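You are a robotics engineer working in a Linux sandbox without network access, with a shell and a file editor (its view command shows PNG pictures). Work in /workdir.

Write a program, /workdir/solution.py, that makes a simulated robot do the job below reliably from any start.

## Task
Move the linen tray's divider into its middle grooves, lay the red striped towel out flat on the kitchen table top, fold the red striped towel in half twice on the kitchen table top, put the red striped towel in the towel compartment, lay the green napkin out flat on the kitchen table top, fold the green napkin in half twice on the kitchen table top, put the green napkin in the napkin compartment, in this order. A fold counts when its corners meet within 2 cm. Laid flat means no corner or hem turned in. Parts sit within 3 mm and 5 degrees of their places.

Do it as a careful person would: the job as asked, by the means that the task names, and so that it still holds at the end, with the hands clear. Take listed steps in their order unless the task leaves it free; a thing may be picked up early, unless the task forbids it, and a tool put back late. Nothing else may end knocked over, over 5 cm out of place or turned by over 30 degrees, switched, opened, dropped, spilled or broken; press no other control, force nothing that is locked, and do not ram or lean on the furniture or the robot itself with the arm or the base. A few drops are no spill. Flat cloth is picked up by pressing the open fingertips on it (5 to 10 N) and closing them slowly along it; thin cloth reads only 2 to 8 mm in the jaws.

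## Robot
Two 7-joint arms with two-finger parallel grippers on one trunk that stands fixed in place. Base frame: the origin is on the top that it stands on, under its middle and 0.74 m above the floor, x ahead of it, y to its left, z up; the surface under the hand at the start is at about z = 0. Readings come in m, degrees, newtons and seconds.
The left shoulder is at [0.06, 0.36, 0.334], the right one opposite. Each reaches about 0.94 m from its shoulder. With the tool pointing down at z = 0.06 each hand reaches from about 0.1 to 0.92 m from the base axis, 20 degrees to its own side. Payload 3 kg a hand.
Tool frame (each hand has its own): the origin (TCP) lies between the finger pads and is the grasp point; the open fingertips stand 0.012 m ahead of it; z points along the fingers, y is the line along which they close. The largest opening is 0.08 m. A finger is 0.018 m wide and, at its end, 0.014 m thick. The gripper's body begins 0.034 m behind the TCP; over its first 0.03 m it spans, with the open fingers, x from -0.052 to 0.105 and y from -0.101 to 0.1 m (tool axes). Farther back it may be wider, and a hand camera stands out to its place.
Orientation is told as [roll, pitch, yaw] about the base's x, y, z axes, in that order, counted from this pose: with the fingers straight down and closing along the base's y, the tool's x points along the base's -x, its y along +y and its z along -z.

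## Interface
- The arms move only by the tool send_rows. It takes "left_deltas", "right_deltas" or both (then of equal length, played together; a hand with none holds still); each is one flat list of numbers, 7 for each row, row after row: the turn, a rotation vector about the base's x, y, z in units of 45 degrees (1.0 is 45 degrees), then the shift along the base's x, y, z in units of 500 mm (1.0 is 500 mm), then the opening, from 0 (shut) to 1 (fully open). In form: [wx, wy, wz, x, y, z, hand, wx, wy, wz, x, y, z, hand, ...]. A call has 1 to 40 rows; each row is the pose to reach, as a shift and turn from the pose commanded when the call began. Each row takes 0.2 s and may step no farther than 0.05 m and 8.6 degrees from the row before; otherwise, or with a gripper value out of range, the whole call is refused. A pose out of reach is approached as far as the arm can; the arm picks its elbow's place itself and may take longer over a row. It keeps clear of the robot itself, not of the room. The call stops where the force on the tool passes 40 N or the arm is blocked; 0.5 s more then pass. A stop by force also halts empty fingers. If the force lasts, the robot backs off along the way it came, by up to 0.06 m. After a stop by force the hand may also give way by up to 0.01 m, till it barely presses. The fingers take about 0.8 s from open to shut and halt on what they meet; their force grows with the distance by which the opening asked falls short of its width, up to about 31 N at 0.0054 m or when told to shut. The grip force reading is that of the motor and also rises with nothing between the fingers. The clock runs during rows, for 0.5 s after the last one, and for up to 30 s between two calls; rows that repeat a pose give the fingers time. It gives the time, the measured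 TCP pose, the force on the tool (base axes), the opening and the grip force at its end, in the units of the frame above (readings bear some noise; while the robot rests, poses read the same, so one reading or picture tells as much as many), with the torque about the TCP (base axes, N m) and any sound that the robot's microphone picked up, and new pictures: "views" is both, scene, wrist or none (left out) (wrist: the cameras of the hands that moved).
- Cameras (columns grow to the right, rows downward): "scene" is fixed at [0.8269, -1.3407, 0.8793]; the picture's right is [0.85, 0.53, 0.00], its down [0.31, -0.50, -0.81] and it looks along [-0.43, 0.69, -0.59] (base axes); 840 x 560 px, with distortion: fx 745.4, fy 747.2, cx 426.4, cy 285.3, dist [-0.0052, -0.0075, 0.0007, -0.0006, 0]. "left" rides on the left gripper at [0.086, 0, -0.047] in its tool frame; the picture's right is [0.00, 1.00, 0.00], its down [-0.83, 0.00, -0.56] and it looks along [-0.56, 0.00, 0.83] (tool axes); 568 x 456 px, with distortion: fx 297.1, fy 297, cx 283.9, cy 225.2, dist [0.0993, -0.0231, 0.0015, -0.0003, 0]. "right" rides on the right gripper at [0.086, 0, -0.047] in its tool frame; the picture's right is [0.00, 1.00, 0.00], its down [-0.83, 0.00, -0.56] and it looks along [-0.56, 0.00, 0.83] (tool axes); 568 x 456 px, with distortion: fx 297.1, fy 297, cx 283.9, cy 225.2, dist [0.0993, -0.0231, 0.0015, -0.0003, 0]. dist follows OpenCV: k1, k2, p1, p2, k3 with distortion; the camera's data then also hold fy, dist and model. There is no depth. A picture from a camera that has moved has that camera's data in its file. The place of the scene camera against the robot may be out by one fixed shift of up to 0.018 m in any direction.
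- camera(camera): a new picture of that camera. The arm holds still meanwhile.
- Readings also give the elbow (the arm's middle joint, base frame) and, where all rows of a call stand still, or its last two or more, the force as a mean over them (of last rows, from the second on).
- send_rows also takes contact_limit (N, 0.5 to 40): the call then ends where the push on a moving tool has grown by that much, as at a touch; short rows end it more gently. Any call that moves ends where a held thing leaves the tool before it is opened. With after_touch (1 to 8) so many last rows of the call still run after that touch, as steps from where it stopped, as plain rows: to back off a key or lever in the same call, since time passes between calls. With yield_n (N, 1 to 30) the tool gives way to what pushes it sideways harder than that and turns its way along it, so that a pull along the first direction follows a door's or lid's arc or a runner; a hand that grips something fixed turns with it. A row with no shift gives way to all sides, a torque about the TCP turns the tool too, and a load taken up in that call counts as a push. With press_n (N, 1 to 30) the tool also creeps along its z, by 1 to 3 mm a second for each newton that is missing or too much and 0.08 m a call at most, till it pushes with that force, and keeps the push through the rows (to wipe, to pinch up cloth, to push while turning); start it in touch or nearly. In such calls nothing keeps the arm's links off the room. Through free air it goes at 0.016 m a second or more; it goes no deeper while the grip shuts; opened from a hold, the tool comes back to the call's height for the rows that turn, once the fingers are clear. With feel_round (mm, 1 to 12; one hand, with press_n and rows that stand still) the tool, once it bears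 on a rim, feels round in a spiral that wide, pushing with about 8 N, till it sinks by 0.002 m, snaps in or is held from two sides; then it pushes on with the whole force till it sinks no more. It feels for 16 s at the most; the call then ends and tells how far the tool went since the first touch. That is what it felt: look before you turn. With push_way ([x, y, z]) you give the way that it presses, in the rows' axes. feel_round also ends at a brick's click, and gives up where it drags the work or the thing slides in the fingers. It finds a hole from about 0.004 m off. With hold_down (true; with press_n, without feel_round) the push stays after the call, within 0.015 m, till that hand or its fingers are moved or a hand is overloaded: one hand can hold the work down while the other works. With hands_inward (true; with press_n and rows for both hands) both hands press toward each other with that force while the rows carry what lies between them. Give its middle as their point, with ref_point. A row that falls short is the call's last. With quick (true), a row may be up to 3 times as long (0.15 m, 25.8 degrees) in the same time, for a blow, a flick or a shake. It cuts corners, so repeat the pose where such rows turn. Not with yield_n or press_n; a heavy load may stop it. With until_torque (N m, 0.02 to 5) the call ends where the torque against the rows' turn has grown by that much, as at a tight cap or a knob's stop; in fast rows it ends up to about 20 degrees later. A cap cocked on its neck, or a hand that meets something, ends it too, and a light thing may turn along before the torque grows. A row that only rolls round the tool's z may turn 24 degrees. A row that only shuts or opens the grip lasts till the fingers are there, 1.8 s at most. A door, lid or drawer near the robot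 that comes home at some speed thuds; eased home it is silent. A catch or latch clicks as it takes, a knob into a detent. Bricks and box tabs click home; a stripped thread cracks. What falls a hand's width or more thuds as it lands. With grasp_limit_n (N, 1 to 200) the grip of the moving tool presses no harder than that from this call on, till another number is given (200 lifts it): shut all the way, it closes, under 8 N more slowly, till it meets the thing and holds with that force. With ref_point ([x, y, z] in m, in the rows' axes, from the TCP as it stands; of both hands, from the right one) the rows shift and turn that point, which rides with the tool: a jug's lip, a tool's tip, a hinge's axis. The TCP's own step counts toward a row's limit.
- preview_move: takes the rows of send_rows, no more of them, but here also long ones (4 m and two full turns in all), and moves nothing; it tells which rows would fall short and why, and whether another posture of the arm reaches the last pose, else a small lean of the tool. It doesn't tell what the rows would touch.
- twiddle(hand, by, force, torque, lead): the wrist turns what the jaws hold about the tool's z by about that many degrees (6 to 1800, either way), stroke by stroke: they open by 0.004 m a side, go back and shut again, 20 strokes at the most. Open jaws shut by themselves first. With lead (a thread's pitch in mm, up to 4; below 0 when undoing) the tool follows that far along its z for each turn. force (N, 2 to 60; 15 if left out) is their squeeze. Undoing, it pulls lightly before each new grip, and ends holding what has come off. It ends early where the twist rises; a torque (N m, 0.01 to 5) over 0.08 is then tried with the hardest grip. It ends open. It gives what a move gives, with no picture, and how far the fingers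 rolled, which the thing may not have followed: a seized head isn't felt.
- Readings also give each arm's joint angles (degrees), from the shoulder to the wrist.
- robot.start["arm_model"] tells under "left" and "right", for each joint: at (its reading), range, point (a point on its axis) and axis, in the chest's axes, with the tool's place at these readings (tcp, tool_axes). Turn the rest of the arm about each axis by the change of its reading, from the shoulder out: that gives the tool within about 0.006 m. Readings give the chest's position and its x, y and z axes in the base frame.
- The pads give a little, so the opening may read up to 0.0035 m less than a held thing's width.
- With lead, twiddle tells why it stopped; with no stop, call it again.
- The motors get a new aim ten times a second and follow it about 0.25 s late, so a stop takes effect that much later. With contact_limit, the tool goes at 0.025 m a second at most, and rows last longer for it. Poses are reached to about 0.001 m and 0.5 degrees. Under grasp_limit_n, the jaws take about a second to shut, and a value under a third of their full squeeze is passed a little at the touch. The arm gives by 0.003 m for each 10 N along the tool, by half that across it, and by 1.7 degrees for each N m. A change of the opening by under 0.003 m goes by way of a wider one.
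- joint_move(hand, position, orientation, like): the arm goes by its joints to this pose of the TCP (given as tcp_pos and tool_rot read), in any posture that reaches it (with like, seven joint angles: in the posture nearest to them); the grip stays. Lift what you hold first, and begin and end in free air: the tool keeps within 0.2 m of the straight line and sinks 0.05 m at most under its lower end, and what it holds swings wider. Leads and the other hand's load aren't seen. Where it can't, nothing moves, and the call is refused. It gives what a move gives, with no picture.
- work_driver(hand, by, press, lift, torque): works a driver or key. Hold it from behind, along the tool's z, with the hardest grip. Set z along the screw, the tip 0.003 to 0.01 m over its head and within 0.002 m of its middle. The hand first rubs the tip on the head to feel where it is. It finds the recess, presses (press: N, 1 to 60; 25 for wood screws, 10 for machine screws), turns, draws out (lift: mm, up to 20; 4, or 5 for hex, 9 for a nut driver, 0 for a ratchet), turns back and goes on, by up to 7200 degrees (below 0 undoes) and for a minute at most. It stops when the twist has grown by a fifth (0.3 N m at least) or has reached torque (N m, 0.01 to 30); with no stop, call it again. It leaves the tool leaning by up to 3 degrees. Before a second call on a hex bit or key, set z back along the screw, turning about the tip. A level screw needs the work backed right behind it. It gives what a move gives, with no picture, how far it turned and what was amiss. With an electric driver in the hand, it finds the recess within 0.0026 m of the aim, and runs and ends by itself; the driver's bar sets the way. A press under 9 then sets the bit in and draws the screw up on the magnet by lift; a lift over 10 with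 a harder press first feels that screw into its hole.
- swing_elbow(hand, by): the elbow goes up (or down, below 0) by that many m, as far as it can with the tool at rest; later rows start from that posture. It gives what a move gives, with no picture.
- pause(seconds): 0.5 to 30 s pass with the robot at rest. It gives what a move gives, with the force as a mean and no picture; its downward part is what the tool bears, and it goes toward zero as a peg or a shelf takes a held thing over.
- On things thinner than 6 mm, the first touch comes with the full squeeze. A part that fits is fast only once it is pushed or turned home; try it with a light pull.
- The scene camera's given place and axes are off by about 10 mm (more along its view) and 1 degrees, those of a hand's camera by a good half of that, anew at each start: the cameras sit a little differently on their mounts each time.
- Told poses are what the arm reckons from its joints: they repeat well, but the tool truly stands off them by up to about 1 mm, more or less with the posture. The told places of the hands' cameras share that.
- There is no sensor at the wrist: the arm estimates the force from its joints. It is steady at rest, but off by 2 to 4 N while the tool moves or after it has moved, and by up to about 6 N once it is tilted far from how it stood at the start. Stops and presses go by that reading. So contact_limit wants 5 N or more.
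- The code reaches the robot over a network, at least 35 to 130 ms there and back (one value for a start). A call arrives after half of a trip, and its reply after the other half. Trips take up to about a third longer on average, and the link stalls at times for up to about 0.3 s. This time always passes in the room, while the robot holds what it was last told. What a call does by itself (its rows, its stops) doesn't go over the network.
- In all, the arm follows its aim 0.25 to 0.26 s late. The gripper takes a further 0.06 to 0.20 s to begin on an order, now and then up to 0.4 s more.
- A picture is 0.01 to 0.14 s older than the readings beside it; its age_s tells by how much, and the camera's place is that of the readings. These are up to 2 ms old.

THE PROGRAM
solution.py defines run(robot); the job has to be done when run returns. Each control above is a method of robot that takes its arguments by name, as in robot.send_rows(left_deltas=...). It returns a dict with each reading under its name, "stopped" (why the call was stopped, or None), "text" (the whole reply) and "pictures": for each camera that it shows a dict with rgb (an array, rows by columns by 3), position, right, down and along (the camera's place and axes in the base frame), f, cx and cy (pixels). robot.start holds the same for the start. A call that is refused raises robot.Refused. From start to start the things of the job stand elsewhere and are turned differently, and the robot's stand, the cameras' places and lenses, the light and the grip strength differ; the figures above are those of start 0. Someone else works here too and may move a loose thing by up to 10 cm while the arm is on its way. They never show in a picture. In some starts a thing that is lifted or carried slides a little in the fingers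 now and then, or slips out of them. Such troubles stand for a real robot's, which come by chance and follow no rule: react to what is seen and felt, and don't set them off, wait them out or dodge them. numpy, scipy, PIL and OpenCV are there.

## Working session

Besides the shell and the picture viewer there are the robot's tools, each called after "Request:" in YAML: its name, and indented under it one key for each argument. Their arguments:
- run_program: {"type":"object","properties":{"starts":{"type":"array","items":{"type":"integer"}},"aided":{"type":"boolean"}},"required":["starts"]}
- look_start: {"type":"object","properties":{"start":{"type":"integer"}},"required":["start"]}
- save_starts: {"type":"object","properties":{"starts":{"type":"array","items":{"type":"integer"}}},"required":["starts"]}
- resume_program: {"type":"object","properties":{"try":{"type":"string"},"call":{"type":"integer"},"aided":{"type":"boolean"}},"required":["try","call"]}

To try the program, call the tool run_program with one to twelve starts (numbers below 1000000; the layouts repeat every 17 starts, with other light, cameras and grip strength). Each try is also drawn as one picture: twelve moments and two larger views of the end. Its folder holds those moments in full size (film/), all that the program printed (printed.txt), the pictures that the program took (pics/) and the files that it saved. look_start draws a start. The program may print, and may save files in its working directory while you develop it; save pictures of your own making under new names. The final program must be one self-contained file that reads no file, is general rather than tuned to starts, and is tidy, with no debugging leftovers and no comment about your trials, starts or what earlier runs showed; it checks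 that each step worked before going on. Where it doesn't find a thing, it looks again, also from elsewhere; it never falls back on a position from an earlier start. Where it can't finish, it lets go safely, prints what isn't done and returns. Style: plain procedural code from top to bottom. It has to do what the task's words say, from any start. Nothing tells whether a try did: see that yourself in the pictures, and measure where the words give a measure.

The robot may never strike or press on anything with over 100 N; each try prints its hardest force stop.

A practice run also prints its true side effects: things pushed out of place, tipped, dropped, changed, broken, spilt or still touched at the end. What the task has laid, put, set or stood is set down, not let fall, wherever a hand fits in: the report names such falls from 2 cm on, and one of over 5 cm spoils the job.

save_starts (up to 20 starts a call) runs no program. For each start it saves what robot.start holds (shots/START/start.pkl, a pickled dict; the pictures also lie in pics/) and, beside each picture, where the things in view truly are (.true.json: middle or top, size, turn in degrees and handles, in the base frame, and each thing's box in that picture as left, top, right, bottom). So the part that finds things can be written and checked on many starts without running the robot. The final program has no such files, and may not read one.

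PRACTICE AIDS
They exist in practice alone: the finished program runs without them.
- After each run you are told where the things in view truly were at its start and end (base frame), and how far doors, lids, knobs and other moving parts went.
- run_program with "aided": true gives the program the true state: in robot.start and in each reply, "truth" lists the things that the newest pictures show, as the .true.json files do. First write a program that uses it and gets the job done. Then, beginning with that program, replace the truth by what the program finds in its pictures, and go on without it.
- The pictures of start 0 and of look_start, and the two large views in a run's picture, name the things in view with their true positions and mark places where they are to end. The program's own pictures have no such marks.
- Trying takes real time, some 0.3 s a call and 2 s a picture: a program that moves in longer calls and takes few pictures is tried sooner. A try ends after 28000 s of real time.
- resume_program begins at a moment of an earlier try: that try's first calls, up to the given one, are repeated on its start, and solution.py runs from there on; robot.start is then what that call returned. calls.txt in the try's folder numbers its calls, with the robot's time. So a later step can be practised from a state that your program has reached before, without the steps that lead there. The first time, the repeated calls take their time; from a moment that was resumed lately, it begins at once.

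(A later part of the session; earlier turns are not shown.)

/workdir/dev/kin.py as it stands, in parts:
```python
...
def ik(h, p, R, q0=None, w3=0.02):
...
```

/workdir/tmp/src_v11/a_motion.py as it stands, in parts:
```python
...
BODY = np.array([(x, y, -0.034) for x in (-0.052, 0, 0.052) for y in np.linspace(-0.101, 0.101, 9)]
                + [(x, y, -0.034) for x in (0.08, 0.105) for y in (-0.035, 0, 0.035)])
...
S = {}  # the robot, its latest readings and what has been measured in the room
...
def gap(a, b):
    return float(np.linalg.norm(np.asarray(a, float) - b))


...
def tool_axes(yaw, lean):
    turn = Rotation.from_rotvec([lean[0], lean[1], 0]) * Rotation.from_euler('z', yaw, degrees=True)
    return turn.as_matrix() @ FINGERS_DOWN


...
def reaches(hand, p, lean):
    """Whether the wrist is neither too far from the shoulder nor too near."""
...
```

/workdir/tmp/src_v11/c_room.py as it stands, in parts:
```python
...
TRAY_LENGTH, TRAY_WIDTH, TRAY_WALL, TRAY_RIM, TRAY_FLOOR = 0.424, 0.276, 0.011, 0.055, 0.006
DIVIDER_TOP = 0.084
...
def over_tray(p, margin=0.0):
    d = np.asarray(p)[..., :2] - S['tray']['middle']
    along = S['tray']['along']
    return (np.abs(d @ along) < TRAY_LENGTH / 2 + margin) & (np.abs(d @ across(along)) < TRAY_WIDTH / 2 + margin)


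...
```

```bash
cd /workdir; cat src/e_spread.py
```

```text
# ---------------------------------------------------------------- laying a cloth out

SIZE = {'towel': (0.43, 0.315), 'napkin': (0.322, 0.322)}
INSET = 0.02  # how far from an edge's end a hand takes it
TILT = 8  # by how much hands that work abreast lean toward each other


def hem_beside(shape, index, side, distance):
    """The outline's point at a distance from one of its points, the way into the cloth there, and how crooked it is."""
    line = shape['outline']
    steps = side * np.arange(int(distance / MM) - 25, int(distance / MM) + 16)
    middle, direction, scatter = line_through(line[(index + steps) % len(line)])
    stray = abs((line[index] - middle) @ across(direction))
    return line[(index + steps[25]) % len(line)], side * across(direction), scatter / 0.002 + stray / 0.012


def crosswise(shape, points, along):
    """Whether the cloth's stripes, which follow its long hems, run across a direction at the given places."""
    if shape['stripes'] is None:
        return False
    return np.mean(np.abs(wrap(lookup(shape, shape['stripes'], points) - heading(along), 180)) > 30)


def corner_grips(shape, corners):
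    """Ways to take a cloth at a corner, each as its flaw, the point of the edge, the way into the cloth and the hand's yaw.

    A hem is better than the very tip, which may stay curled after the pinch.
    """
    grips = []
    for corner in corners:
        edges = corner['back'], corner['ahead']
        grips.append((corner['flaw'] + 3, corner['at'], unit(sum(edges)), None))
        narrow = max(0, PINCH / np.tan(np.radians(corner['angle'])))
        for along, side in (edges, edges[::-1]) if 55 < corner['angle'] < 150 else ():
            edge, inward = corner['at'] + (0.017 + narrow) * along, unit(side - (side @ along) * along)
            flaw = corner['flaw'] + narrow / 0.03 + 0.7 * crosswise(shape, edge + 0.025 * (inward + along), along)
            grips.append((flaw, edge, inward, heading(along)))
    return grips


def grips_beside(shape, corners):
    """Ways to take a cloth a little beside a corner."""
    beside = [(corner['flaw'], side, *hem_beside(shape, corner['index'], side, 0.055)) for corner in corners for side in (-1, 1)]
    return [(flaw + crooked - 1.5, edge, inward, heading(inward) - 90 * side) for flaw, side, edge, inward, crooked in beside]


def outer_grips(shape, centre):
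    """Ways to take a cloth anywhere on its outline, the farther from a centre the better."""
    grips = []
    for index in range(0, len(shape['outline']), 15):
        edge, inward, crooked = hem_beside(shape, index, 1, 0.025)
        if not lookup(shape, shape['unseen'], edge):
            grips.append((gap(edge, centre), edge, inward))
    farthest = max([distance for distance, _, _ in grips], default=0)
    return [(7 + 50 * (farthest - distance), edge, inward, None) for distance, edge, inward in grips]


def best_grip(hands, grips):
    """The hand and the pinch for the best of the grips that is in reach and has not been tried in vain."""
    for flaw, edge, inward, yaw in sorted(grips, key=lambda g: g[0]):
        for hand in hands:
            spot = pinch_at(hand, edge, inward, yaw) or pinch_at(hand, edge, inward)
            if spot and all(gap(spot[0], old) > 0.015 for old in S['tried']):
                log('edge spot', flaw, 'tip' if yaw is None else 'hem', hand, spot[0], spot[1], yaw)
                return hand, spot
    return None, None


def pick_up(hand, cloth, shape, spot):
    """Pinch the cloth and raise it a little; returns whether it holds."""
    S['tried'].append(spot[0])
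    if pinch(cloth, shape, **{hand: spot}):
        go(hand, way(tcp(hand) + 0.04 * UP), step=0.015)
        squeeze_fully(hand)
    if not holding(hand):
        let_go([hand])
    return holding(hand)


def lookout(hand):
    """From where a hand watches the cloth hang from the other one."""
    return viewpoint(at(bench() + [0.02, -0.05 + 0.4 * SIDE[hand]], 0.42), -90 * SIDE[hand], 62)


def hang_up(hand, cloth):
    """Lift the cloth by one hand and bring it over the bench; returns how far down it hangs."""
    other, height = OTHER[hand], np.hypot(*SIZE[cloth]) + 0.08
    go(other, lookout(other))
    out = away_from_shoulder(hand, 0.42)
    path = [way(at(out, 0.25)), way(at(out, height))]
    if out[1] < -0.25 and hand == 'right':
        path = [way(at(out, 0.25)), way((0.40, -0.6, height - 0.03), 0), way((0.46, -0.25, height), 30)]
    S['last seen'][cloth] = [bench()]
    go(hand, *path, way(at(bench() + [0.02, -0.05], height), -60 * SIDE[hand]), ease=5)
    squeeze_fully(hand)
    rest(1.0)
    lowest = hanging_end(picture(other, 'rough'), cloth, tcp(hand))
    log('HANG', lowest and height - lowest, st(hand), truth(cloth)[0])
    if not holding(hand):
        raise Trouble(f'the {cloth} slipped out')
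    return 0.2 if lowest is None else height - lowest


def take_far_end(hand, cloth, length, keep):
    """Lower the hanging cloth onto the bench, drawing it toward the hand's own side; the other hand pinches its far end."""
    side, other = SIDE[hand], OTHER[hand]
    x, y = bench() + [0.02, -0.035 - (0.055 if keep else 0.095) * side]
    path = [(-0.03, length + 0.03), (0.07, length - 0.04)]
    path += [(0.34, max(length - 0.26, 0.13))] if keep else [(0.22, max(length - 0.17, 0.03)), (0.235, 0.025)]
    go(hand, *[way((x, y + side * ahead, z)) for ahead, z in path], step=0.03, ease=3)
    near_end = tcp(hand)[:2]
    if not keep:
        let_go([hand])
        go(hand, way(at(near_end, 0.15)), lookout(hand))
    S['tried'] = []
    for attempt in range(3):
        go(other, viewpoint((x - 0.02, y - side * 0.14, 0.32), 75 * side, 25))
        shape = see_cloth(picture(other, 'trail'), cloth, (x - 0.2, x + 0.2, *sorted([y - side * 0.2, y + side * 0.22])))
        if shape is None or keep != holding(hand):
            break
        tip = np.min(side * shape['outline'][:, 1])
        corners = [{**c, 'flaw': c['flaw'] + 40 * max(0, side * c['at'][1] - tip)} for c in shape['corners'] if side * c['at'][1] < tip + 0.05]
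        grips = corner_grips(shape, corners) + outer_grips(shape, near_end)
        if keep and other == 'right' and cloth == 'napkin':
            grips += grips_beside(shape, corners)
        _, spot = best_grip([other], [g for g in grips if not keep or gap(g[1], near_end) > 0.22])
        if spot and pick_up(other, cloth, shape, spot):
            return
    raise Trouble(f'the far end of the {cloth} could not be taken')


def take_both_ends(hand, cloth):
    """Pass the cloth from hand to hand, each taking its lowest tip, until they hold it by opposite corners."""
    for turn in range(6):
        length = hang_up(hand, cloth)
        share = length / np.hypot(*SIZE[cloth])
        keep = share > (0.88 if cloth == 'towel' and not turn else 0.78) - 0.02 * turn
        take_far_end(hand, cloth, length, keep)
        if keep:
            return
        hand = OTHER[hand]
    raise Trouble(f'the {cloth} does not hang freely')


def pair(right, direction, span, z):
    """Waypoints for both hands, the left one a span from the right, with their cameras on the outside."""
    return {'right': way(at(right, z), direction), 'left': way(at(right + span * toward(direction), z), direction - 180)}


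def abreast(middle, direction, span, z):
    """Waypoints for both hands on either side of a middle. They lean toward each other, which keeps their wrists apart.

    Close to the right shoulder, both swing toward it.
    """
    tilt = np.interp(span, [0.13, 0.19], [14, TILT])
    right, left = [at(middle + side * span / 2 * toward(direction), z) for side in (-1, 1)]
    swings = [(swing, leaning(direction, tilt - swing) + leaning(180, 0.7 * swing)) for swing in range(0, 25, 2)]
    swing, right_lean = next((s for s in swings if reaches('right', right, s[1])), (0, least_lean('right', right, direction)))
    leans = (leaning(direction - 180, tilt + min(swing, 12)) + leaning(180, degrees) for degrees in range(0, 25, 2))
    left_lean = next((lean for lean in leans if reaches('left', left, lean)), least_lean('left', left, direction - 180))
    return {'right': way(right, direction, None, right_lean), 'left': way(left, direction - 180, None, left_lean)}


def held_line():
    """The middle, the direction and the length of the line from the right hand to the left."""
    right, left = tcp('right')[:2], tcp('left')[:2]
    return (right + left) / 2, wrap(heading(left - right)), gap(right, left)


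def together(*pairs, **options):
    move(**{hand: [p[hand] for p in pairs] for hand in HANDS}, **options)


def lay_diagonal(cloth):
    """Stretch the cloth between the hands and draw it in over the table's front edge; the right hand lets go."""
    front, diagonal = S['table']['front'], np.hypot(*SIZE[cloth])
    span = max(min(gap(tcp('left'), tcp('right')), 0.7 * diagonal) - 0.02, 0.24)
    together(pair(np.array([front - 0.13, 0.1]), 90, span, 0.30), ease=3)
    span = pull_taut(span, diagonal + 0.02) - 0.005
    direction = 70 if cloth == 'towel' else 62
    end = np.array([front - 0.36, S['table']['left'] - 0.38])
    together(*[pair(np.array([front + 0.05, end[1] - 0.05]), 90, span, z) for z in (0.30, 0.09)], ease=3)
    laid = pair(end, direction, span, 0.05)
    together(laid, step=0.028)
    move(right=[way(at(end, 0.02))], left=[way(laid['left'][0] - 0.02 * UP, lean=leaning(direction - 180, 12))])
    let_go(['right'])
    return end


def take_next_corner(cloth, dropped):
    """The right hand takes the corner that lies a long hem away from the one in the left hand."""
    length = SIZE[cloth][0]
    for attempt in range(3):
        go('right', way(at(tcp('right'), 0.15)), viewpoint(at(bench() - [0.13, 0.14], 0.42), 0, 22))
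        shape = see_cloth(picture('right', 'diag'), cloth, box_round(bench(), 0.3))
        if shape is None or not holding('left'):
            break
        diagonal = unit(tcp('left')[:2] - dropped)
        held, choices = tcp('left')[:2] + 0.02 * diagonal, []
        for corner in shape['corners']:
            to_held, misfit = unit(held - corner['at']), abs(gap(held, corner['at']) / length - 0.98)
            along, side = sorted([corner['back'], corner['ahead']], key=lambda edge: -edge @ to_held)
            inward = unit(side - (side @ along) * along)
            spot = pinch_at('right', corner['at'] + INSET * along, inward, heading(inward) + 90 * np.sign(across(inward) @ along))
            log('  corner', corner['at'], corner['flaw'], misfit, along @ to_held, (corner['at'] - held) @ across(diagonal), bool(spot))
            if spot and misfit < 0.25 and abs((corner['at'] - held) @ across(diagonal)) > 0.1 and gap(spot[0][:2], tcp('left')[:2]) > 0.2:
                choices.append((corner['flaw'] + 15 * misfit + 5 * (1 - along @ to_held), spot))
        flaw, spot = min(choices, key=lambda choice: choice[0], default=(np.inf, None))
        log('NEXT', flaw, truth(cloth))
        if flaw > 6:
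            break
        if pinch(cloth, shape, right=spot):
            return
        let_go(['right'])
    raise Trouble(f'no second corner of the {cloth} could be taken')


def straight_edges(shape, least):
    """The straight stretches of the outline that are at least so long, counterclockwise, each as its two ends."""
    line = shape['outline']
    ends = cv2.approxPolyDP((line / MM).astype(np.float32), 11, True)[:, 0] * MM
    ends = np.sort([np.argmin(np.linalg.norm(line - p, axis=1)) for p in ends])
    edges = []
    for k, first in enumerate(ends):
        for skip in (1, 2):
            points = np.roll(line, -first, 0)[:(ends[(k + skip) % len(ends)] - first) % len(line) + 1]
            if gap(points[0], points[-1]) > least and line_through(points)[2] < 0.007:
                edges.append(points)
    return edges


def open_hem(shape, cloth):
    """The best long hem on the cloth's far or right side: its flaw, whether it is the far one, and the pinches near its ends."""
    hems = []
    for points in straight_edges(shape, 0.7 * SIZE[cloth][0]):
        _, along, scatter = line_through(points)
        far, share = heading(along) > 45, gap(points[0], points[-1]) / SIZE[cloth][0]
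        flaw, spots = scatter / 0.004 + 10 * abs(share - 1) + 6 * crosswise(shape, points + 0.035 * across(along), along), {}
        if not -30 < heading(along) < 155 or share > 1.1:
            continue
        for hand, run, yaw in (('right', points, heading(along)), ('left', points[::-1], heading(along) - 180)):
            corner = min([c['flaw'] for c in shape['corners'] if gap(c['at'], run[0]) < 0.015] + [2.0])
            edge = run[np.argmax(np.linalg.norm(run - run[0], axis=1) > (INSET if corner < 1.5 else 1.5 * INSET))]
            spots[hand] = pinch_at(hand, edge, across(along), yaw, 0 if far else TILT)
            flaw += corner
        log('  hem', points[[0, -1]], far, share, flaw, [bool(s) for s in spots.values()])
        if flaw < 8 and all(spots.values()) and gap(spots['left'][0], spots['right'][0]) > 0.16 + 0.07 * abs(along[0]):
            hems.append((flaw, far, spots))
    hem = min(hems, key=lambda hem: hem[0] + 1.5 * (hem[1] and S['laid outward'] > 0), default=None)
    log('HEM', *(hem[:2] if hem else (np.inf, None)))
    return hem


def middle_line(cloth):
    """The y of the middle of a cloth that is laid out on the bench."""
    return S['table']['left'] - max(SIZE[cloth][0] / 2 + 0.025, 0.22)


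def hold_up(cloth):
    """Lift the cloth by both ends of a hem and pull that taut; returns the span between the hands."""
    length, depth = SIZE[cloth]
    middle, direction, span = held_line()
    span, goal = min(span, length - 2 * INSET) - 0.015, np.array([S['table']['front'] - 0.16, middle_line(cloth)])
    S['last seen'][cloth] = [bench()]
    move(step=0.02, **{hand: [leaned(hand, at(tcp(hand) + 0.008 * unit(tcp(OTHER[hand]) - tcp(hand)), 0.07), None, None, S['aim'][hand][1])]
                       for hand in HANDS})
    for hand in HANDS:
        squeeze_fully(hand)
    together(*[abreast(*between((middle, direction, span, 0.07), (goal, 90, span, depth + 0.05), share)) for share in (1 / 3, 2 / 3, 1)], ease=3)
    return pull_taut(span, length + 0.01)


def hem_at(cloth, span, x, z):
    return pair(np.array([x, middle_line(cloth) - span / 2]), 90, span, z)


def draw_in(cloth, span):
    """Lay the cloth that both hands hold by a hem by drawing it in over the table's front edge."""
    front, depth = S['table']['front'], SIZE[cloth][1]
    near = front + 0.02 - depth
    together(*[hem_at(cloth, span, front + 0.05, z) for z in (depth + 0.03, 0.08)], ease=3)
    log('hung', truth(cloth))
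    together(*[hem_at(cloth, span, x, z) for x, z in ((front - 0.06, 0.06), (near + 0.03, 0.045), (near, 0.025))], step=0.025)
    let_go(HANDS)
    S['laid outward'] = 0


def lay_outward(cloth, span):
    """Lay the cloth that both hands hold by a hem away from the robot, letting go past the table's edge, where the pinch falls open."""
    end, depth = S['table']['front'] + 0.008, SIZE[cloth][1]
    together(hem_at(cloth, span, end - depth - 0.005, depth + 0.015), ease=4)
    rest(0.5)
    picture('right', 'out'); log('OUT', st('left'), truth(cloth))
    together(*[hem_at(cloth, span, x, z) for x, z in ((end - depth + 0.06, depth - 0.03), (end - 0.02, 0.04), (end, 0.02))], step=0.022)
    let_go(HANDS)
    S['laid outward'] += 1


def lay_by_hem(cloth, shape, flaw, far, spots):
    """Lay the cloth again by an open hem. A hem with a fault is drawn in, so that it hangs free the next time."""
    if not pinch(cloth, shape, **spots):
        raise Trouble('a pinch missed')
    span = hold_up(cloth)
    faulty = span < SIZE[cloth][0] - 0.075 or (far and S['laid outward'] >= (1 if flaw > 2.5 else 2))
    (draw_in if faulty else lay_outward)(cloth, span)


def slide_spots(shape, cloth):
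    """For an open cloth that hangs over the table's front edge: where each hand presses on it and how far it slides."""
    fit, (length, depth), front = rectangle_of(shape), SIZE[cloth], S['table']['front']
    right, _, _, left = quad = fit['quad']
    if over_table(quad, 0.001).all() or abs(gap(right, left) - length) > 0.035 or fit['missing'][[0, 3]].max() > 0.025 or fit['stray'] > 0.03:
        return None
    along, inset, slides = unit(left - right), np.array([0.028, gap(right, left) / 2 - 0.06]), {}
    middle = (left + right) / 2
    goal = np.array([front - 0.012 - depth, np.clip(middle_line(cloth), middle[1] - 0.02, middle[1] + 0.02)])
    for hand, yaw, opening, lean in (('right', 90, 0.02, np.zeros(2)), ('left', 0, 0.05, leaning(180, 20))):
        p = middle - inset[0] * across(along) + SIDE[hand] * inset[1] * along
        q = goal + inset * [1, SIDE[hand]]
        lean = lean if hand == 'left' else least_lean(hand, at(min(p, q, key=lambda r: r[1]), PINCH_Z), yaw)
        slides[hand] = way(at(p, PINCH_Z), yaw, opening, lean), at(q - p, 0)
    return slides if all(shift[0] < 0.005 for _, shift in slides.values()) and abs(along[0]) < 0.3 else None


def slide_back(cloth, shape, slides):
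    """Press the fingertips on the cloth behind its near hem and slide it fully onto the table."""
    spots = {hand: spot for hand, (spot, _) in slides.items()}
    approach(cloth, shape, spots)
    touch_down(spots)
    goals = {hand: tcp(hand) + shift for hand, (_, shift) in slides.items()}
    for _ in range(4):
        rows = int(max(gap(tcp(hand)[:2], goals[hand][:2]) for hand in HANDS) / 0.01) + 2
        shares = np.r_[0, 0, np.linspace(0, 1, rows), 1]
        sliding = {hand: [(tcp(hand) + share * at(goals[hand] - tcp(hand), 0), *here(hand)[1:]) for share in shares] for hand in HANDS}
        if not play(sliding, press_n=6, push_way=[0, 0, -1]):
            break
    log('SLID', [s for _, s in slides.values()], st('left'), st('right'))
    lift_off(HANDS, 0.04)


def fetch(cloth, shape):
    """Bring a cloth that offers no edge to the right hand onto the bench, by a pinch anywhere on it."""
    depth = cv2.distanceTransform(shape['mask'].astype(np.uint8), cv2.DIST_L2, 5)[::12, ::12] * MM
    points = grid(shape['box'], PINCH_Z)[::12, ::12]
    for p in points[depth > 0.01][np.argsort(-depth[depth > 0.01])]:
        tray = S['tray']
        along, sideways = (p[:2] - tray['middle']) @ tray['along'], (p[:2] - tray['middle']) @ across(tray['along'])
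        if over_tray(p, 0.045):
            p = p + (TRAY_FLOOR + 0.01) * UP
            if not (0.062 < abs(along) < 0.18 and abs(sideways) < 0.08):
                continue
        for hand in HANDS:
            for yaw in heading(tray['along']) + np.array([0, 180, 90, -90]):
                yaw = easy_yaw(hand, p, yaw)
                if over_table(p, 0.03) and can_press(hand, p, yaw, (0, 0)) and all(gap(p, old) > 0.02 for old in S['tried']):
                    S['tried'].append(p)
                    log('FETCH', hand, p, yaw)
                    station(**{hand: way(at(p, 0.25), yaw, PINCH)})
                    if pinch(cloth, shape, **{hand: way(p, yaw, PINCH, (0, 0))}):
                        go(hand, way(tcp(hand) + 0.04 * UP), step=0.015)
                    set_down(cloth)
                    return
    S['tried'] = []


def unfurl(cloth, shape):
    """Take a heap up, find two neighbouring corners of it and lay it out by them."""
    hand, spot = best_grip(['right', 'left'] if shape['middle'][1] > -0.1 else ['right'],
                           corner_grips(shape, shape['corners']) + outer_grips(shape, shape['middle']))
    if spot is None:
        return fetch(cloth, shape)
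    if shape['middle'][1] > -0.25:
        station(**{OTHER[hand]: lookout(OTHER[hand]), hand: way(at(bench() + [0, 0.1 if hand == 'left' else -0.35], 0.26), spot[1], spot[3])})
    if pick_up(hand, cloth, shape, spot):
        take_both_ends(hand, cloth)
        S['tried'] = []
        take_next_corner(cloth, lay_diagonal(cloth))
        draw_in(cloth, hold_up(cloth))


def set_down(cloth):
    """Bring whatever the hands still hold down on the bench and open them."""
    holders = sorted((hand for hand in HANDS if holding(hand)), key=lambda hand: tcp(hand)[2])
    low = all(tcp(hand)[2] < 0.03 and over_table(tcp(hand), 0.01) and not over_tray(tcp(hand)) for hand in holders)
    carrier = None if low else holders[-1]
    idle = [hand for hand in HANDS if hand != carrier and S['aim'][hand][2] < 0.02]
    if idle:
        let_go(idle, 0.03)
    if not carrier and gap(tcp('left'), tcp('right')) < 0.25:
        part_hands()
    if carrier:
        rise([OTHER[carrier]], 0.2)
        go(OTHER[carrier], PARKED[OTHER[carrier]])
        S['last seen'][cloth] = [bench()]
        go(carrier, way(at(tcp(carrier), 0.25)), way(at(tcp(carrier), 0.55)), way(at(bench() + [0.02, 0.04], 0.55), -60 * SIDE[carrier]),
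           way(at(bench() + [0.02, 0.04], 0.4)), way(at(bench() + [0, -0.12], 0.025)), ease=3)
        let_go([carrier])
```

```bash
cd /workdir/dev; python k3.py; cat kin.py; cat o.py | head -80
```

```text
towel f1
   r[303, 294, 14] ln[0, -8] hr33 q4 90 q7 77 l[588, 294, 14] ln[0, 8] hr33 q4 123 q7 -174 gap 71bc
   r[303, 294, 50] ln[0, -8] hr69 q4 92 q7 77 l[588, 294, 50] ln[0, 8] hr69 q4 124 q7 -174 gap 71bc
   r[304, 244, 195] ln[0, -8] hr214 q4 106 q7 75 l[590, 244, 195] ln[0, 8] hr214 q4 122 q7 -169 gap 60fl
   r[304, 194, 245] ln[0, -8] hr264 q4 115 q7 74 l[590, 194, 245] ln[0, 8] hr264 q4 117 q7 -165 gap 48fl
   r[304, 66, 240] ln[0, -8] hr190 q4 139 q7 69 l[590, 66, 240] ln[0, 8] hr226 q4 106 q7 -154 gap 81fl
   r[304, 81, 219] ln[0, -8] hr169 q4 137 q7 71 l[590, 81, 219] ln[0, 8] hr205 q4 108 q7 -155 gap 82fl
   r[304, 151, 203] ln[0, -8] hr222 q4 125 q7 74 l[590, 151, 203] ln[0, 8] hr222 q4 116 q7 -161 gap 72fl
   r[304, 191, 180] ln[0, -8] hr199 q4 118 q7 75 l[590, 191, 180] ln[0, 8] hr199 q4 119 q7 -165 gap 73fl
   r[304, 335, 40] ln[0, -8] hr59 q4 79 q7 77 l[590, 335, 40] ln[0, 8] hr59 q4 124 q7 -178 gap 56bw
   r[304, 370, 20] ln[0, -8] hr39 q4 64 q7 77 l[590, 370, 20] ln[0, 8] hr39 q4 123 q7 -181 gap 39bw
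f2
   r[438, 173, 14] ln[8, 0] hr33 q4 106 q7 -41 l[438, 361, 14] ln[-8, 0] hr33 q4 156 q7 -101 gap 96cc
   r[438, 173, 50] ln[8, 0] hr69 q4 108 q7 -41 l[438, 361, 50] ln[-8, 0] hr69 q4 157 q7 -114 gap 79wl
   r[458, 169, 188] ln[8, 0] hr206 q4 107 q7 -42 l[458, 357, 188] ln[-8, 0] hr206 q4 155 q7 -102 gap 96cc
   r[646, 164, 188] ln[8, 0] hr206 q4 65 q7 -52 l[646, 352, 188] ln[-8, 0] hr206 q4 119 q7 -98 gap 96cc
   r[646, 164, 103] ln[8, 0] hr121 q4 65 q7 -52 l[646, 352, 103] ln[-8, 0] hr121 q4 119 q7 -99 gap 96cc
   r[558, 179, 70] ln[8, 0] hr89 q4 85 q7 -48 l[558, 367, 70] ln[-8, 0] hr89 q4 137 q7 -105 gap 93wl
   r[518, 179, 45] ln[8, 0] hr64 q4 93 q7 -46 l[518, 367, 45] ln[-8, 0] hr64 q4 143 q7 -107 gap 90wl
   r[472, 179, 30] ln[8, 0] hr49 q4 100 q7 -43 l[472, 367, 30] ln[-8, 0] hr49 q4 151 q7 -107 gap 89wl
put
   r[440, 174, 14] ln[9, 0] hr31 q4 106 q7 -41 l[440, 355, 14] ln[-9, 0] hr31 q4 156 q7 -101 gap 90cc
   r[450, 174, 50] ln[9, 0] hr67 q4 106 q7 -42 l[450, 355, 50] ln[-9, 0] hr67 q4 155 q7 -113 gap 78wl
   r[500, 174, 268] ln[9, 0] hr285 q4 96 q7 -44 l[500, 355, 268] ln[-9, 0] hr285 q4 144 q7 -99 gap 90cc
   r[585, -187, 268] ln[9, 0] hr246 q4 124 q7 -81 l[585, -7, 268] ln[-9, 0] hr246 q4 107 q7 -62 gap 90cc
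   r[585, -187, 178] ln[9, 0] hr156 q4 128 q7 -84 l[585, -7, 178] ln[-9, 0] hr156 q4 111 q7 -63 gap 90cc
   r[505, -187, 158] ln[9, 0] hr107 q4 143 q7 -84 l[505, -7, 158] ln[-9, 0] hr107 q4 126 q7 -61 gap 90cc
   r[440, -187, 70] ln[9, 0] hr20 q4 153 q7 -89 l[440, -7, 70] ln[-9, 0] hr20 q4 135 q7 -58 gap 90cc
   r[400, -187, 54] ln[9, 0] hr4 q4 159 q7 -84 l[400, -7, 54] ln[-9, 0] hr4 q4 140 q7 -54 gap 90cc
   l[400, -7, 84] ln[-9, 0] hr34 q4 141 q7 -56 r[400, -187, 84] ln[9, 0] hr34 q4 160 q7 -93 gap 90cc
   r[505, -187, 158] ln[9, 0] hr107 q4 143 q7 -84 l[505, -7, 158] ln[-9, 0] hr107 q4 126 q7 -61 gap 90cc
napkin f1
   r[296, 314, 14] ln[0, -8] hr33 q4 85 q7 77 l[588, 314, 14] ln[0, 8] hr33 q4 123 q7 -176 gap 57bc
   r[296, 314, 50] ln[0, -8] hr69 q4 87 q7 77 l[588, 314, 50] ln[0, 8] hr69 q4 124 q7 -176 gap 57bc
   r[301, 264, 141] ln[0, -8] hr160 q4 102 q7 76 l[593, 264, 141] ln[0, 8] hr160 q4 123 q7 -171 gap 72sw
   r[301, 214, 191] ln[0, -8] hr210 q4 113 q7 75 l[593, 214, 191] ln[0, 8] hr210 q4 119 q7 -167 gap 70fl
   r[301, 66, 186] ln[0, -8] hr143 q4 141 q7 72 l[593, 66, 186] ln[0, 8] hr172 q4 107 q7 -154 gap 97fl
   r[301, 81, 165] ln[0, -8] hr122 q4 139 q7 74 l[593, 81, 165] ln[0, 8] hr151 q4 109 q7 -156 gap 100fl
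   r[301, 151, 149] ln[0, -8] hr168 q4 126 q7 75 l[593, 151, 149] ln[0, 8] hr168 q4 116 q7 -162 gap 94fl
   r[301, 191, 126] ln[0, -8] hr145 q4 118 q7 76 l[593, 191, 126] ln[0, 8] hr145 q4 119 q7 -165 gap 97fl
   r[301, 281, 40] ln[0, -8] hr59 q4 96 q7 77 l[593, 281, 40] ln[0, 8] hr59 q4 122 q7 -173 gap 75bc
   r[301, 316, 20] ln[0, -8] hr39 q4 84 q7 77 l[593, 316, 20] ln[0, 8] hr39 q4 122 q7 -176 gap 61bc
f2
   r[434, 173, 14] ln[14, 0] hr22 q4 109 q7 -45 l[434, 307, 14] ln[-14, 0] hr22 q4 157 q7 -95 gap 54cc
   r[434, 173, 50] ln[14, 0] hr58 q4 111 q7 -45 l[434, 307, 50] ln[-14, 0] hr58 q4 156 q7 -125 gap 52wl
   r[458, 169, 191] ln[14, 0] hr199 q4 110 q7 -47 l[458, 303, 191] ln[-14, 0] hr199 q4 155 q7 -102 gap 54cc
   r[646, 164, 191] ln[14, 0] hr199 q4 70 q7 -55 l[646, 298, 191] ln[-14, 0] hr199 q4 118 q7 -99 gap 54cc
   r[646, 164, 106] ln[14, 0] hr114 q4 70 q7 -56 l[646, 298, 106] ln[-14, 0] hr114 q4 119 q7 -101 gap 54cc
   r[558, 179, 70] ln[14, 0] hr78 q4 89 q7 -52 l[558, 313, 70] ln[-14, 0] hr78 q4 136 q7 -108 gap 54cc
   r[518, 179, 45] ln[14, 0] hr53 q4 96 q7 -50 l[518, 313, 45] ln[-14, 0] hr53 q4 143 q7 -110 gap 54cc
   r[472, 179, 30] ln[14, 0] hr38 q4 103 q7 -47 l[472, 313, 30] ln[-14, 0] hr38 q4 151 q7 -108 gap 54cc
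put
   r[436, 174, 14] ln[14, 0] hr22 q4 109 q7 -45 l[436, 301, 14] ln[-14, 0] hr22 q4 156 q7 -94 gap 48cc
   r[446, 174, 50] ln[14, 0] hr58 q4 109 q7 -46 l[446, 301, 50] ln[-14, 0] hr58 q4 154 q7 -122 gap 48cc
   r[496, 174, 271] ln[14, 0] hr279 q4 100 q7 -47 l[496, 301, 271] ln[-14, 0] hr279 q4 144 q7 -97 gap 48cc
   r[373, -123, 271] ln[14, 0] hr195 q4 157 q7 -65 l[373, 4, 271] ln[-14, 0] hr220 q4 145 q7 -54 gap 48cc
   r[373, -123, 210] ln[14, 0] hr134 q4 161 q7 -70 l[373, 4, 210] ln[-14, 0] hr159 q4 148 q7 -59 gap 48cc
   r[293, -123, 190] ln[2, 8] hr123 q4 164 q7 -53 l[293, 4, 190] ln[-26, 0] hr137 q4 159 q7 -82 gap 50cc
   r[241, -123, 99] ln[0, 10] hr31 q4 170 q7 -55 l[241, 4, 99] ln[-26, 0] hr46 q4 152 q7 -129 gap 42ww
   r[201, -123, 48] ln[-2, 11] hr-24 q4 170 q7 -61 l[201, 4, 48] ln[-26, 0] hr-5 q4 165 q7 -14 gap 46cc
   l[201, 4, 78] REACH ln[-26, 0] hr25 q4 152 q7 -137 r[201, -123, 78] REACH ln[-2, 11] hr6 q4 172 q7 -53 gap 35ww
   r[293, -123, 190] ln[2, 8] hr123 q4 164 q7 -53 l[293, 4, 190] ln[-26, 0] hr137 q4 159 q7 -82 gap 50cc
import numpy as np, pickle
from scipy.spatial.transform import Rotation as Rot
from scipy.optimize import least_squares
M = pickle.load(open('/workdir/shots/0/start.pkl','rb'))['arm_model']
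R0 = np.diag([-1.0, 1.0, -1.0])
def rot(roll=0, pitch=0, yaw=0): return Rot.from_euler('xyz', [roll, pitch, yaw], degrees=True).as_matrix() @ R0
def lean(R, d, a):
    ax = np.array([np.sin(np.radians(d)), -np.cos(np.radians(d)), 0])
    return Rot.from_rotvec(ax * np.radians(a)).as_matrix() @ R
def rodr(a, t):
    K = np.array([[0,-a[2],a[1]],[a[2],0,-a[0]],[-a[1],a[0],0]])
    return np.eye(3)+np.sin(t)*K+(1-np.cos(t))*K@K
def fk(h, q):
    m = M[h]; R = np.eye(3); t = np.array([0,0,0.334]); P=[]; A=[]
    for i in range(7):
        a = np.array(m['axis'][i]); a=a/np.linalg.norm(a); p = np.array(m['point'][i])
        P.append(R@p+t); A.append(R@a)
        Ri = rodr(a, np.radians(q[i]-m['at'][i]))
        t = t + R@(p - Ri@p); R = R@Ri
    return R@np.array(m['tcp'])+t, R@np.array(m['tool_axes']).T, np.array(P), np.array(A)
def ik(h, p, R, q0=None, w3=0.02):
    lo, hi = np.array(M[h]['range']).T
    if q0 is None:
        az = np.degrees(np.arctan2(p[1]-(0.36 if h=='left' else -0.36), p[0]-0.06)); s = -1 if h=='left' else 1
        yaw = Rot.from_matrix(R@R0).as_euler('xyz',degrees=True)[2]
        q7 = (s*(az-yaw)+225)%360-225
        q0 = np.array([s*az, 10, 0, 120, 0, 50, q7])
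    q0 = np.clip(q0, lo+1, hi-1)
    def f(q):
        pp, RR, _, _ = fk(h, q)
        return np.r_[(pp-p)*1000, np.degrees(Rot.from_matrix(RR@R.T).as_rotvec())*3, w3*(q-q0)]
    r = least_squares(f, q0, bounds=(lo, hi))
    return r.x, np.linalg.norm(r.fun[:6])
def caps(h, q):
    p, R, P, A = fk(h, q); x,y,z = R.T
    sh, j3, el, wr = P[0], P[2], P[3], P[4]
    f = A[4]*np.sign(A[4]@(wr-el)); back = wr - f*0.384
    return [('base', sh-[0,0,0.33], sh, 0.07), ('sh', sh-A[1]*0.06, sh+A[1]*0.06, 0.065), ('upper', sh, j3, 0.06), ('el', el-A[3]*0.06, el+A[3]*0.06, 0.06),
            ('fore', back+f*0.04, wr, 0.058), ('wr', wr-A[5]*0.05, wr+A[5]*0.05, 0.052), ('l7', p-z*0.265, p-z*0.11, 0.046),
            ('hand', p-z*0.065-y*0.072, p-z*0.065+y*0.072, 0.033), ('cam', p-z*0.06-x*0.035, p-z*0.055+x*0.09, 0.02), ('fing', p, p-z*0.04, 0.015)]
def segd(a,b,c,d):
    s = np.linspace(0,1,15)[:,None]
    return np.linalg.norm((a+s*(b-a))[:,None]-(c+s*(d-c))[None],axis=2).min()
def gap(ql, qr):
    return min((round(segd(a[1],a[2],b[1],b[2])-a[3]-b[3],3), a[0], b[0]) for a in caps('left',ql) for b in caps('right',qr))
def back(h,q): return min(min(c[1][0],c[2][0])-c[3] for c in caps(h,q))
def test(L, Rr):
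    out=''
    if L: ql,el = ik('left', np.array(L[0]), L[1]); out+=f'L err {el:.0f} q {np.round(ql)} back {back("left",ql):.2f} '
    if Rr: qr,er = ik('right', np.array(Rr[0]), Rr[1]); out+=f'R err {er:.0f} q {np.round(qr)} back {back("right",qr):.2f} '
    if L and Rr: out+=str(gap(ql,qr))
    print(out)
if __name__=='__main__':
    print(back('right',[-41.1, -51.0, -21.3, 168.1, -21.0, 55.4, 31.4]), back('right',[-40.7, -54.5, -18.9, 170.0, -19.9, 57.5, 33.2]), back('right',M['right']['at']))
    print(gap([94.2, -84.8, -58.2, 135.6, -64.4, 121.6, 22.1],[10.2, 16.1, 54.1, 98.3, -40.4, 14.4, 30.0]))
    print(fk('right',[10.2, 16.1, 54.1, 98.3, -40.4, 14.4, 30.0])[0])
    for r in [0.24,0.26,0.28,0.3,0.34,0.38]:
        for z in [0.014,0.1,0.2,0.3,0.4,0.55]:
            print(r,z,end=' '); test(([0.06+r*0.9,0.36+r*0.436,z],rot(0,0,-90)),None)
import kin, sys, pickle, glob, os, numpy as np, cv2
for _f in sorted(glob.glob('/workdir/src/[a-z]_*.py')): exec(compile(open(_f).read(), _f, 'exec'))
D['quiet'] = True
S.update(table=dict(front=0.608, left=0.536, right=-0.90), tray=dict(middle=np.array([0.353, -0.097]), along=np.array([1.0, 0]), length=0.424, width=0.276), wood={}, mount={})
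def load(f):
    d = pickle.load(open(f, 'rb')); d['hand'] = h = f.split('/')[-1].split('_')[1]; s = f.split('/')[-2].split('start')[-1]
    d['pic']['rgb'] = np.ascontiguousarray(cv2.imdecode(d['png'], 1)[:, :, ::-1])
    if 'S' in d: S.update(d['S']); S['now'] = d['now']
    elif h != 'scene':
        raw = d['pic']; S['now'] = d['now'] = d['last']
        def conv(raw, L): return {'rgb': raw['rgb'], 'hand': h, 'opening': L[h + '_gripper_width'], 'tool': (np.array(L[h + '_tcp_pos']), kin.rot(*L[h + '_tool_rot'])), 'position': raw['position'], 'axes': np.array([raw['right'], raw['down'], raw['along']]), 'lens': np.array([[raw['f'], 0, raw['cx']], [0, raw['fy'], raw['cy']], [0, 0, 1]]), 'dist': raw['dist']}
        d['pic'] = remount(conv(raw, d['now']), np.load(f'/workdir/tmp/fix_{s}_{h}.npy'))
        c = pickle.load(open(sorted(glob.glob(os.path.dirname(f) + f'/s*_{h}_cal.pkl'))[0], 'rb')); c['pic']['rgb'] = np.ascontiguousarray(cv2.imdecode(c['png'], 1)[:, :, ::-1])
        learn_wood(conv(c['pic'], c['last']), (0.25, 0.55, 0.1, 0.45) if h == 'left' else (0.3, 0.55, -0.55, -0.3))
    D['truth'] = d['truth']
    return d
def sheet(ims, cols, labels=None, W=None, out='/workdir/tmp/m.jpg'):
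    ims = [np.ascontiguousarray(np.clip(i, 0, 255).astype(np.uint8)) for i in ims]
    if W: ims = [cv2.resize(i, (W, int(i.shape[0] * W / i.shape[1])), interpolation=cv2.INTER_AREA if W < i.shape[1] else cv2.INTER_CUBIC) for i in ims]
    for i, l in zip(ims, labels or []): cv2.putText(i, l, (4, 14), 0, 0.45, (0, 255, 255), 1)
    H = max(i.shape[0] for i in ims); Wd = max(i.shape[1] for i in ims)
    ims = [np.pad(i, ((0, H - i.shape[0] + 2), (0, Wd - i.shape[1] + 2), (0, 0))) for i in ims]
    while len(ims) % cols: ims.append(ims[0] * 0)
    cv2.imwrite(out, np.vstack([np.hstack(ims[r:r + cols]) for r in range(0, len(ims), cols)])[:, :, ::-1], [cv2.IMWRITE_JPEG_QUALITY, 90])
def lab(f): return f.split('/')[-2].split('start')[-1] + ' ' + f.split('/')[-1][1:-4]
def px(p, box): return (int(round((p[1] - box[2]) / MM)), int(round((p[0] - box[0]) / MM)))
def drawn(d, box, seg=True):
    rgb = np.ascontiguousarray(redraw(d['pic'], grid(box, 0.002))[0].astype(np.uint8))
    for cloth in ('towel', 'napkin'):
        sh = see_cloth(d['pic'], cloth, box) if seg else None
        if sh:
            cv2.polylines(rgb, [np.array([px(p, box) for p in sh['outline']])], True, (0, 255, 255), 1)
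            for c in sh['corners']:
                cv2.circle(rgb, px(c['at'], box), 7, (255, 255, 0), 1); cv2.putText(rgb, f"{c['flaw']:.1f}", tuple(np.add(px(c['at'], box), (7, -5)).tolist()), 0, 0.55, (255, 255, 0), 1)
        for p in truth(cloth)[0]: cv2.circle(rgb, px(p, box), 3, (0, 80, 255) if p[2] < 0.02 else (255, 0, 255), -1)
    return rgb
BOXES = {'B': (0.17, 0.65, 0.0, 0.6), 'A': (0.0, 0.65, -0.93, -0.4), 'T': (0.1, 0.6, -0.28, 0.1)}
if __name__ == '__main__':
    mode, cols, Wd = sys.argv[1], int(sys.argv[2]), int(sys.argv[3]); fs = sys.argv[4:]
    sheet([load(f)['pic']['rgb'] if mode == 'raw' else drawn(load(f), BOXES[mode.upper()], mode.isupper()) for f in fs], cols, [lab(f) for f in fs], Wd)
```

```bash
cd /workdir/dev; cat > k4.py <<'E'
import o,kin,numpy as np,itertools
from o import *
def hr(p,yaw,lean):
    body = p + BODY @ tool_axes(yaw, lean).T
    along = (body[:, :2] - S['tray']['middle']) @ S['tray']['along']
    under = np.where(over_tray(body, 0.006), np.where(np.abs(along) < 0.025, DIVIDER_TOP, TRAY_RIM), 0)
    return float(np.min(body[:, 2] - under))
span=0.127
for x,z in ((0.19,0.046),(0.19,0.076),(0.195,0.046),(0.2,0.076),(0.235,0.099)):
  for m in (0.026,):
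    yl=0.030-m; R=np.array([x,yl-span,z]); L=np.array([x,yl,z])
    rs=[];ls=[]
    for a in range(-14,15,2):
        for b in range(0,22,2):
            ln=np.radians([a,b])
            if reaches('right',R,ln) and hr(R,90,ln)>0.004: rs.append((a,b,hr(R,90,ln)));break
    for a in (-20,-26,-30):
        for b in (0,6,-6):
            ln=np.radians([a,b])
            if reaches('left',L,ln) and hr(L,-90,ln)>0.004: ls.append((a,b))
    ql={l:kin.ik('left',L,tool_axes(-90,np.radians(l)))[0] for l in ls}
    print(x,z)
    for r in rs:
        q,e=kin.ik('right',R,tool_axes(90,np.radians(r[:2])))
        print('  ',r[:2],f'hr{r[2]*1000:.0f} q4 {q[3]:.0f} e{e:.0f}',[(l,int(kin.gap(ql[l],q)[0]*1000)) for l in ls])
E
python k4.py
```

```text
0.19 0.046
   (-14, 0) hr11 q4 169 e0 [((-20, 0), 29), ((-20, 6), -34), ((-20, -6), 29), ((-26, 0), 36), ((-26, 6), -26), ((-30, 6), -13)]
   (-12, 0) hr13 q4 170 e0 [((-20, 0), 30), ((-20, 6), -26), ((-20, -6), 30), ((-26, 0), 37), ((-26, 6), -17), ((-30, 6), -4)]
   (-10, 0) hr15 q4 171 e0 [((-20, 0), 31), ((-20, 6), -18), ((-20, -6), 32), ((-26, 0), 38), ((-26, 6), -8), ((-30, 6), 4)]
   (-8, 2) hr14 q4 172 e0 [((-20, 0), 33), ((-20, 6), -7), ((-20, -6), 33), ((-26, 0), 40), ((-26, 6), 1), ((-30, 6), 13)]
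   (-6, 6) hr9 q4 172 e0 [((-20, 0), 35), ((-20, 6), 7), ((-20, -6), 36), ((-26, 0), 42), ((-26, 6), 13), ((-30, 6), 23)]
   (-4, 8) hr7 q4 171 e0 [((-20, 0), 37), ((-20, 6), 18), ((-20, -6), 38), ((-26, 0), 44), ((-26, 6), 23), ((-30, 6), 33)]
0.19 0.076
   (-14, 0) hr41 q4 170 e0 [((-20, 0), -22), ((-20, 6), -19)]
   (-12, 0) hr43 q4 171 e0 [((-20, 0), -16), ((-20, 6), -11)]
   (-10, 4) hr38 q4 172 e0 [((-20, 0), 2), ((-20, 6), 5)]
   (-8, 8) hr33 q4 171 e0 [((-20, 0), 18), ((-20, 6), 21)]
   (-6, 12) hr28 q4 171 e0 [((-20, 0), 13), ((-20, 6), 24)]
   (-4, 14) hr26 q4 171 e0 [((-20, 0), 9), ((-20, 6), 20)]
   (-2, 18) hr20 q4 170 e0 [((-20, 0), 4), ((-20, 6), 13)]
   (0, 20) hr18 q4 169 e0 [((-20, 0), 4), ((-20, 6), 13)]
0.195 0.046
   (-14, 0) hr11 q4 168 e0 [((-20, 0), 29), ((-20, 6), -34), ((-20, -6), 29), ((-26, 0), 36), ((-26, 6), -26), ((-30, 6), -13)]
   (-12, 0) hr13 q4 169 e0 [((-20, 0), 30), ((-20, 6), -26), ((-20, -6), 30), ((-26, 0), 37), ((-26, 6), -17), ((-30, 6), -4)]
   (-10, 0) hr15 q4 171 e0 [((-20, 0), 31), ((-20, 6), -18), ((-20, -6), 32), ((-26, 0), 39), ((-26, 6), -8), ((-30, 6), 4)]
   (-8, 0) hr17 q4 172 e0 [((-20, 0), 33), ((-20, 6), -10), ((-20, -6), 33), ((-26, 0), 40), ((-26, 6), 0), ((-30, 6), 13)]
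   (-6, 4) hr12 q4 172 e0 [((-20, 0), 35), ((-20, 6), 4), ((-20, -6), 35), ((-26, 0), 42), ((-26, 6), 11), ((-30, 6), 22)]
   (-4, 8) hr7 q4 171 e0 [((-20, 0), 37), ((-20, 6), 19), ((-20, -6), 38), ((-26, 0), 44), ((-26, 6), 23), ((-30, 6), 33)]
   (-2, 10) hr5 q4 170 e0 [((-20, 0), 39), ((-20, 6), 11), ((-20, -6), 40), ((-26, 0), 46), ((-26, 6), 33), ((-30, 6), 43)]
0.2 0.076
   (-14, 0) hr41 q4 169 e0 [((-20, 0), -22), ((-20, 6), -18), ((-20, -6), 29), ((-26, 6), -21)]
   (-12, 0) hr43 q4 171 e0 [((-20, 0), -15), ((-20, 6), -10), ((-20, -6), 30), ((-26, 6), -13)]
   (-10, 2) hr42 q4 171 e0 [((-20, 0), -3), ((-20, 6), 1), ((-20, -6), 32), ((-26, 6), -2)]
   (-8, 6) hr37 q4 171 e0 [((-20, 0), 13), ((-20, 6), 17), ((-20, -6), 34), ((-26, 6), 11)]
   (-6, 10) hr31 q4 171 e0 [((-20, 0), 17), ((-20, 6), 29), ((-20, -6), 37), ((-26, 6), 26)]
   (-4, 12) hr30 q4 171 e0 [((-20, 0), 13), ((-20, 6), 25), ((-20, -6), 39), ((-26, 6), 37)]
   (-2, 14) hr28 q4 170 e0 [((-20, 0), 9), ((-20, 6), 20), ((-20, -6), 41), ((-26, 6), 32)]
   (0, 18) hr22 q4 169 e0 [((-20, 0), 4), ((-20, 6), 14), ((-20, -6), 44), ((-26, 6), 23)]
   (2, 20) hr17 q4 169 e0 [((-20, 0), 5), ((-20, 6), 14), ((-20, -6), 47), ((-26, 6), 21)]
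0.235 0.099
   (-14, 0) hr35 q4 167 e0 [((-20, 0), 2), ((-20, 6), 3), ((-20, -6), 29), ((-26, 0), -16), ((-26, 6), -8), ((-30, 6), -5)]
   (-12, 0) hr37 q4 168 e0 [((-20, 0), 8), ((-20, 6), 10), ((-20, -6), 30), ((-26, 0), -8), ((-26, 6), 0), ((-30, 6), 3)]
   (-10, 0) hr39 q4 169 e0 [((-20, 0), 15), ((-20, 6), 18), ((-20, -6), 32), ((-26, 0), 0), ((-26, 6), 8), ((-30, 6), 12)]
   (-8, 2) hr38 q4 170 e0 [((-20, 0), 26), ((-20, 6), 29), ((-20, -6), 33), ((-26, 0), 11), ((-26, 6), 19), ((-30, 6), 22)]
   (-6, 4) hr36 q4 170 e0 [((-20, 0), 35), ((-20, 6), 35), ((-20, -6), 35), ((-26, 0), 22), ((-26, 6), 30), ((-30, 6), 32)]
   (-4, 8) hr31 q4 170 e0 [((-20, 0), 37), ((-20, 6), 36), ((-20, -6), 38), ((-26, 0), 37), ((-26, 6), 44), ((-30, 6), 45)]
   (-2, 10) hr29 q4 170 e0 [((-20, 0), 34), ((-20, 6), 38), ((-20, -6), 40), ((-26, 0), 40), ((-26, 6), 45), ((-30, 6), 50)]
   (0, 12) hr27 q4 169 e0 [((-20, 0), 32), ((-20, 6), 40), ((-20, -6), 42), ((-26, 0), 37), ((-26, 6), 47), ((-30, 6), 52)]
   (2, 14) hr22 q4 169 e0 [((-20, 0), 31), ((-20, 6), 42), ((-20, -6), 45), ((-26, 0), 33), ((-26, 6), 44), ((-30, 6), 54)]
   (4, 16) hr16 q4 169 e0 [((-20, 0), 31), ((-20, 6), 41), ((-20, -6), 47), ((-26, 0), 31), ((-26, 6), 41), ((-30, 6), 51)]
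   (6, 18) hr11 q4 168 e0 [((-20, 0), 33), ((-20, 6), 42), ((-20, -6), 50), ((-26, 0), 30), ((-26, 6), 40), ((-30, 6), 49)]
   (8, 20) hr5 q4 167 e0 [((-20, 0), 36), ((-20, 6), 44), ((-20, -6), 53), ((-26, 0), 31), ((-26, 6), 41), ((-30, 6), 48)]
```

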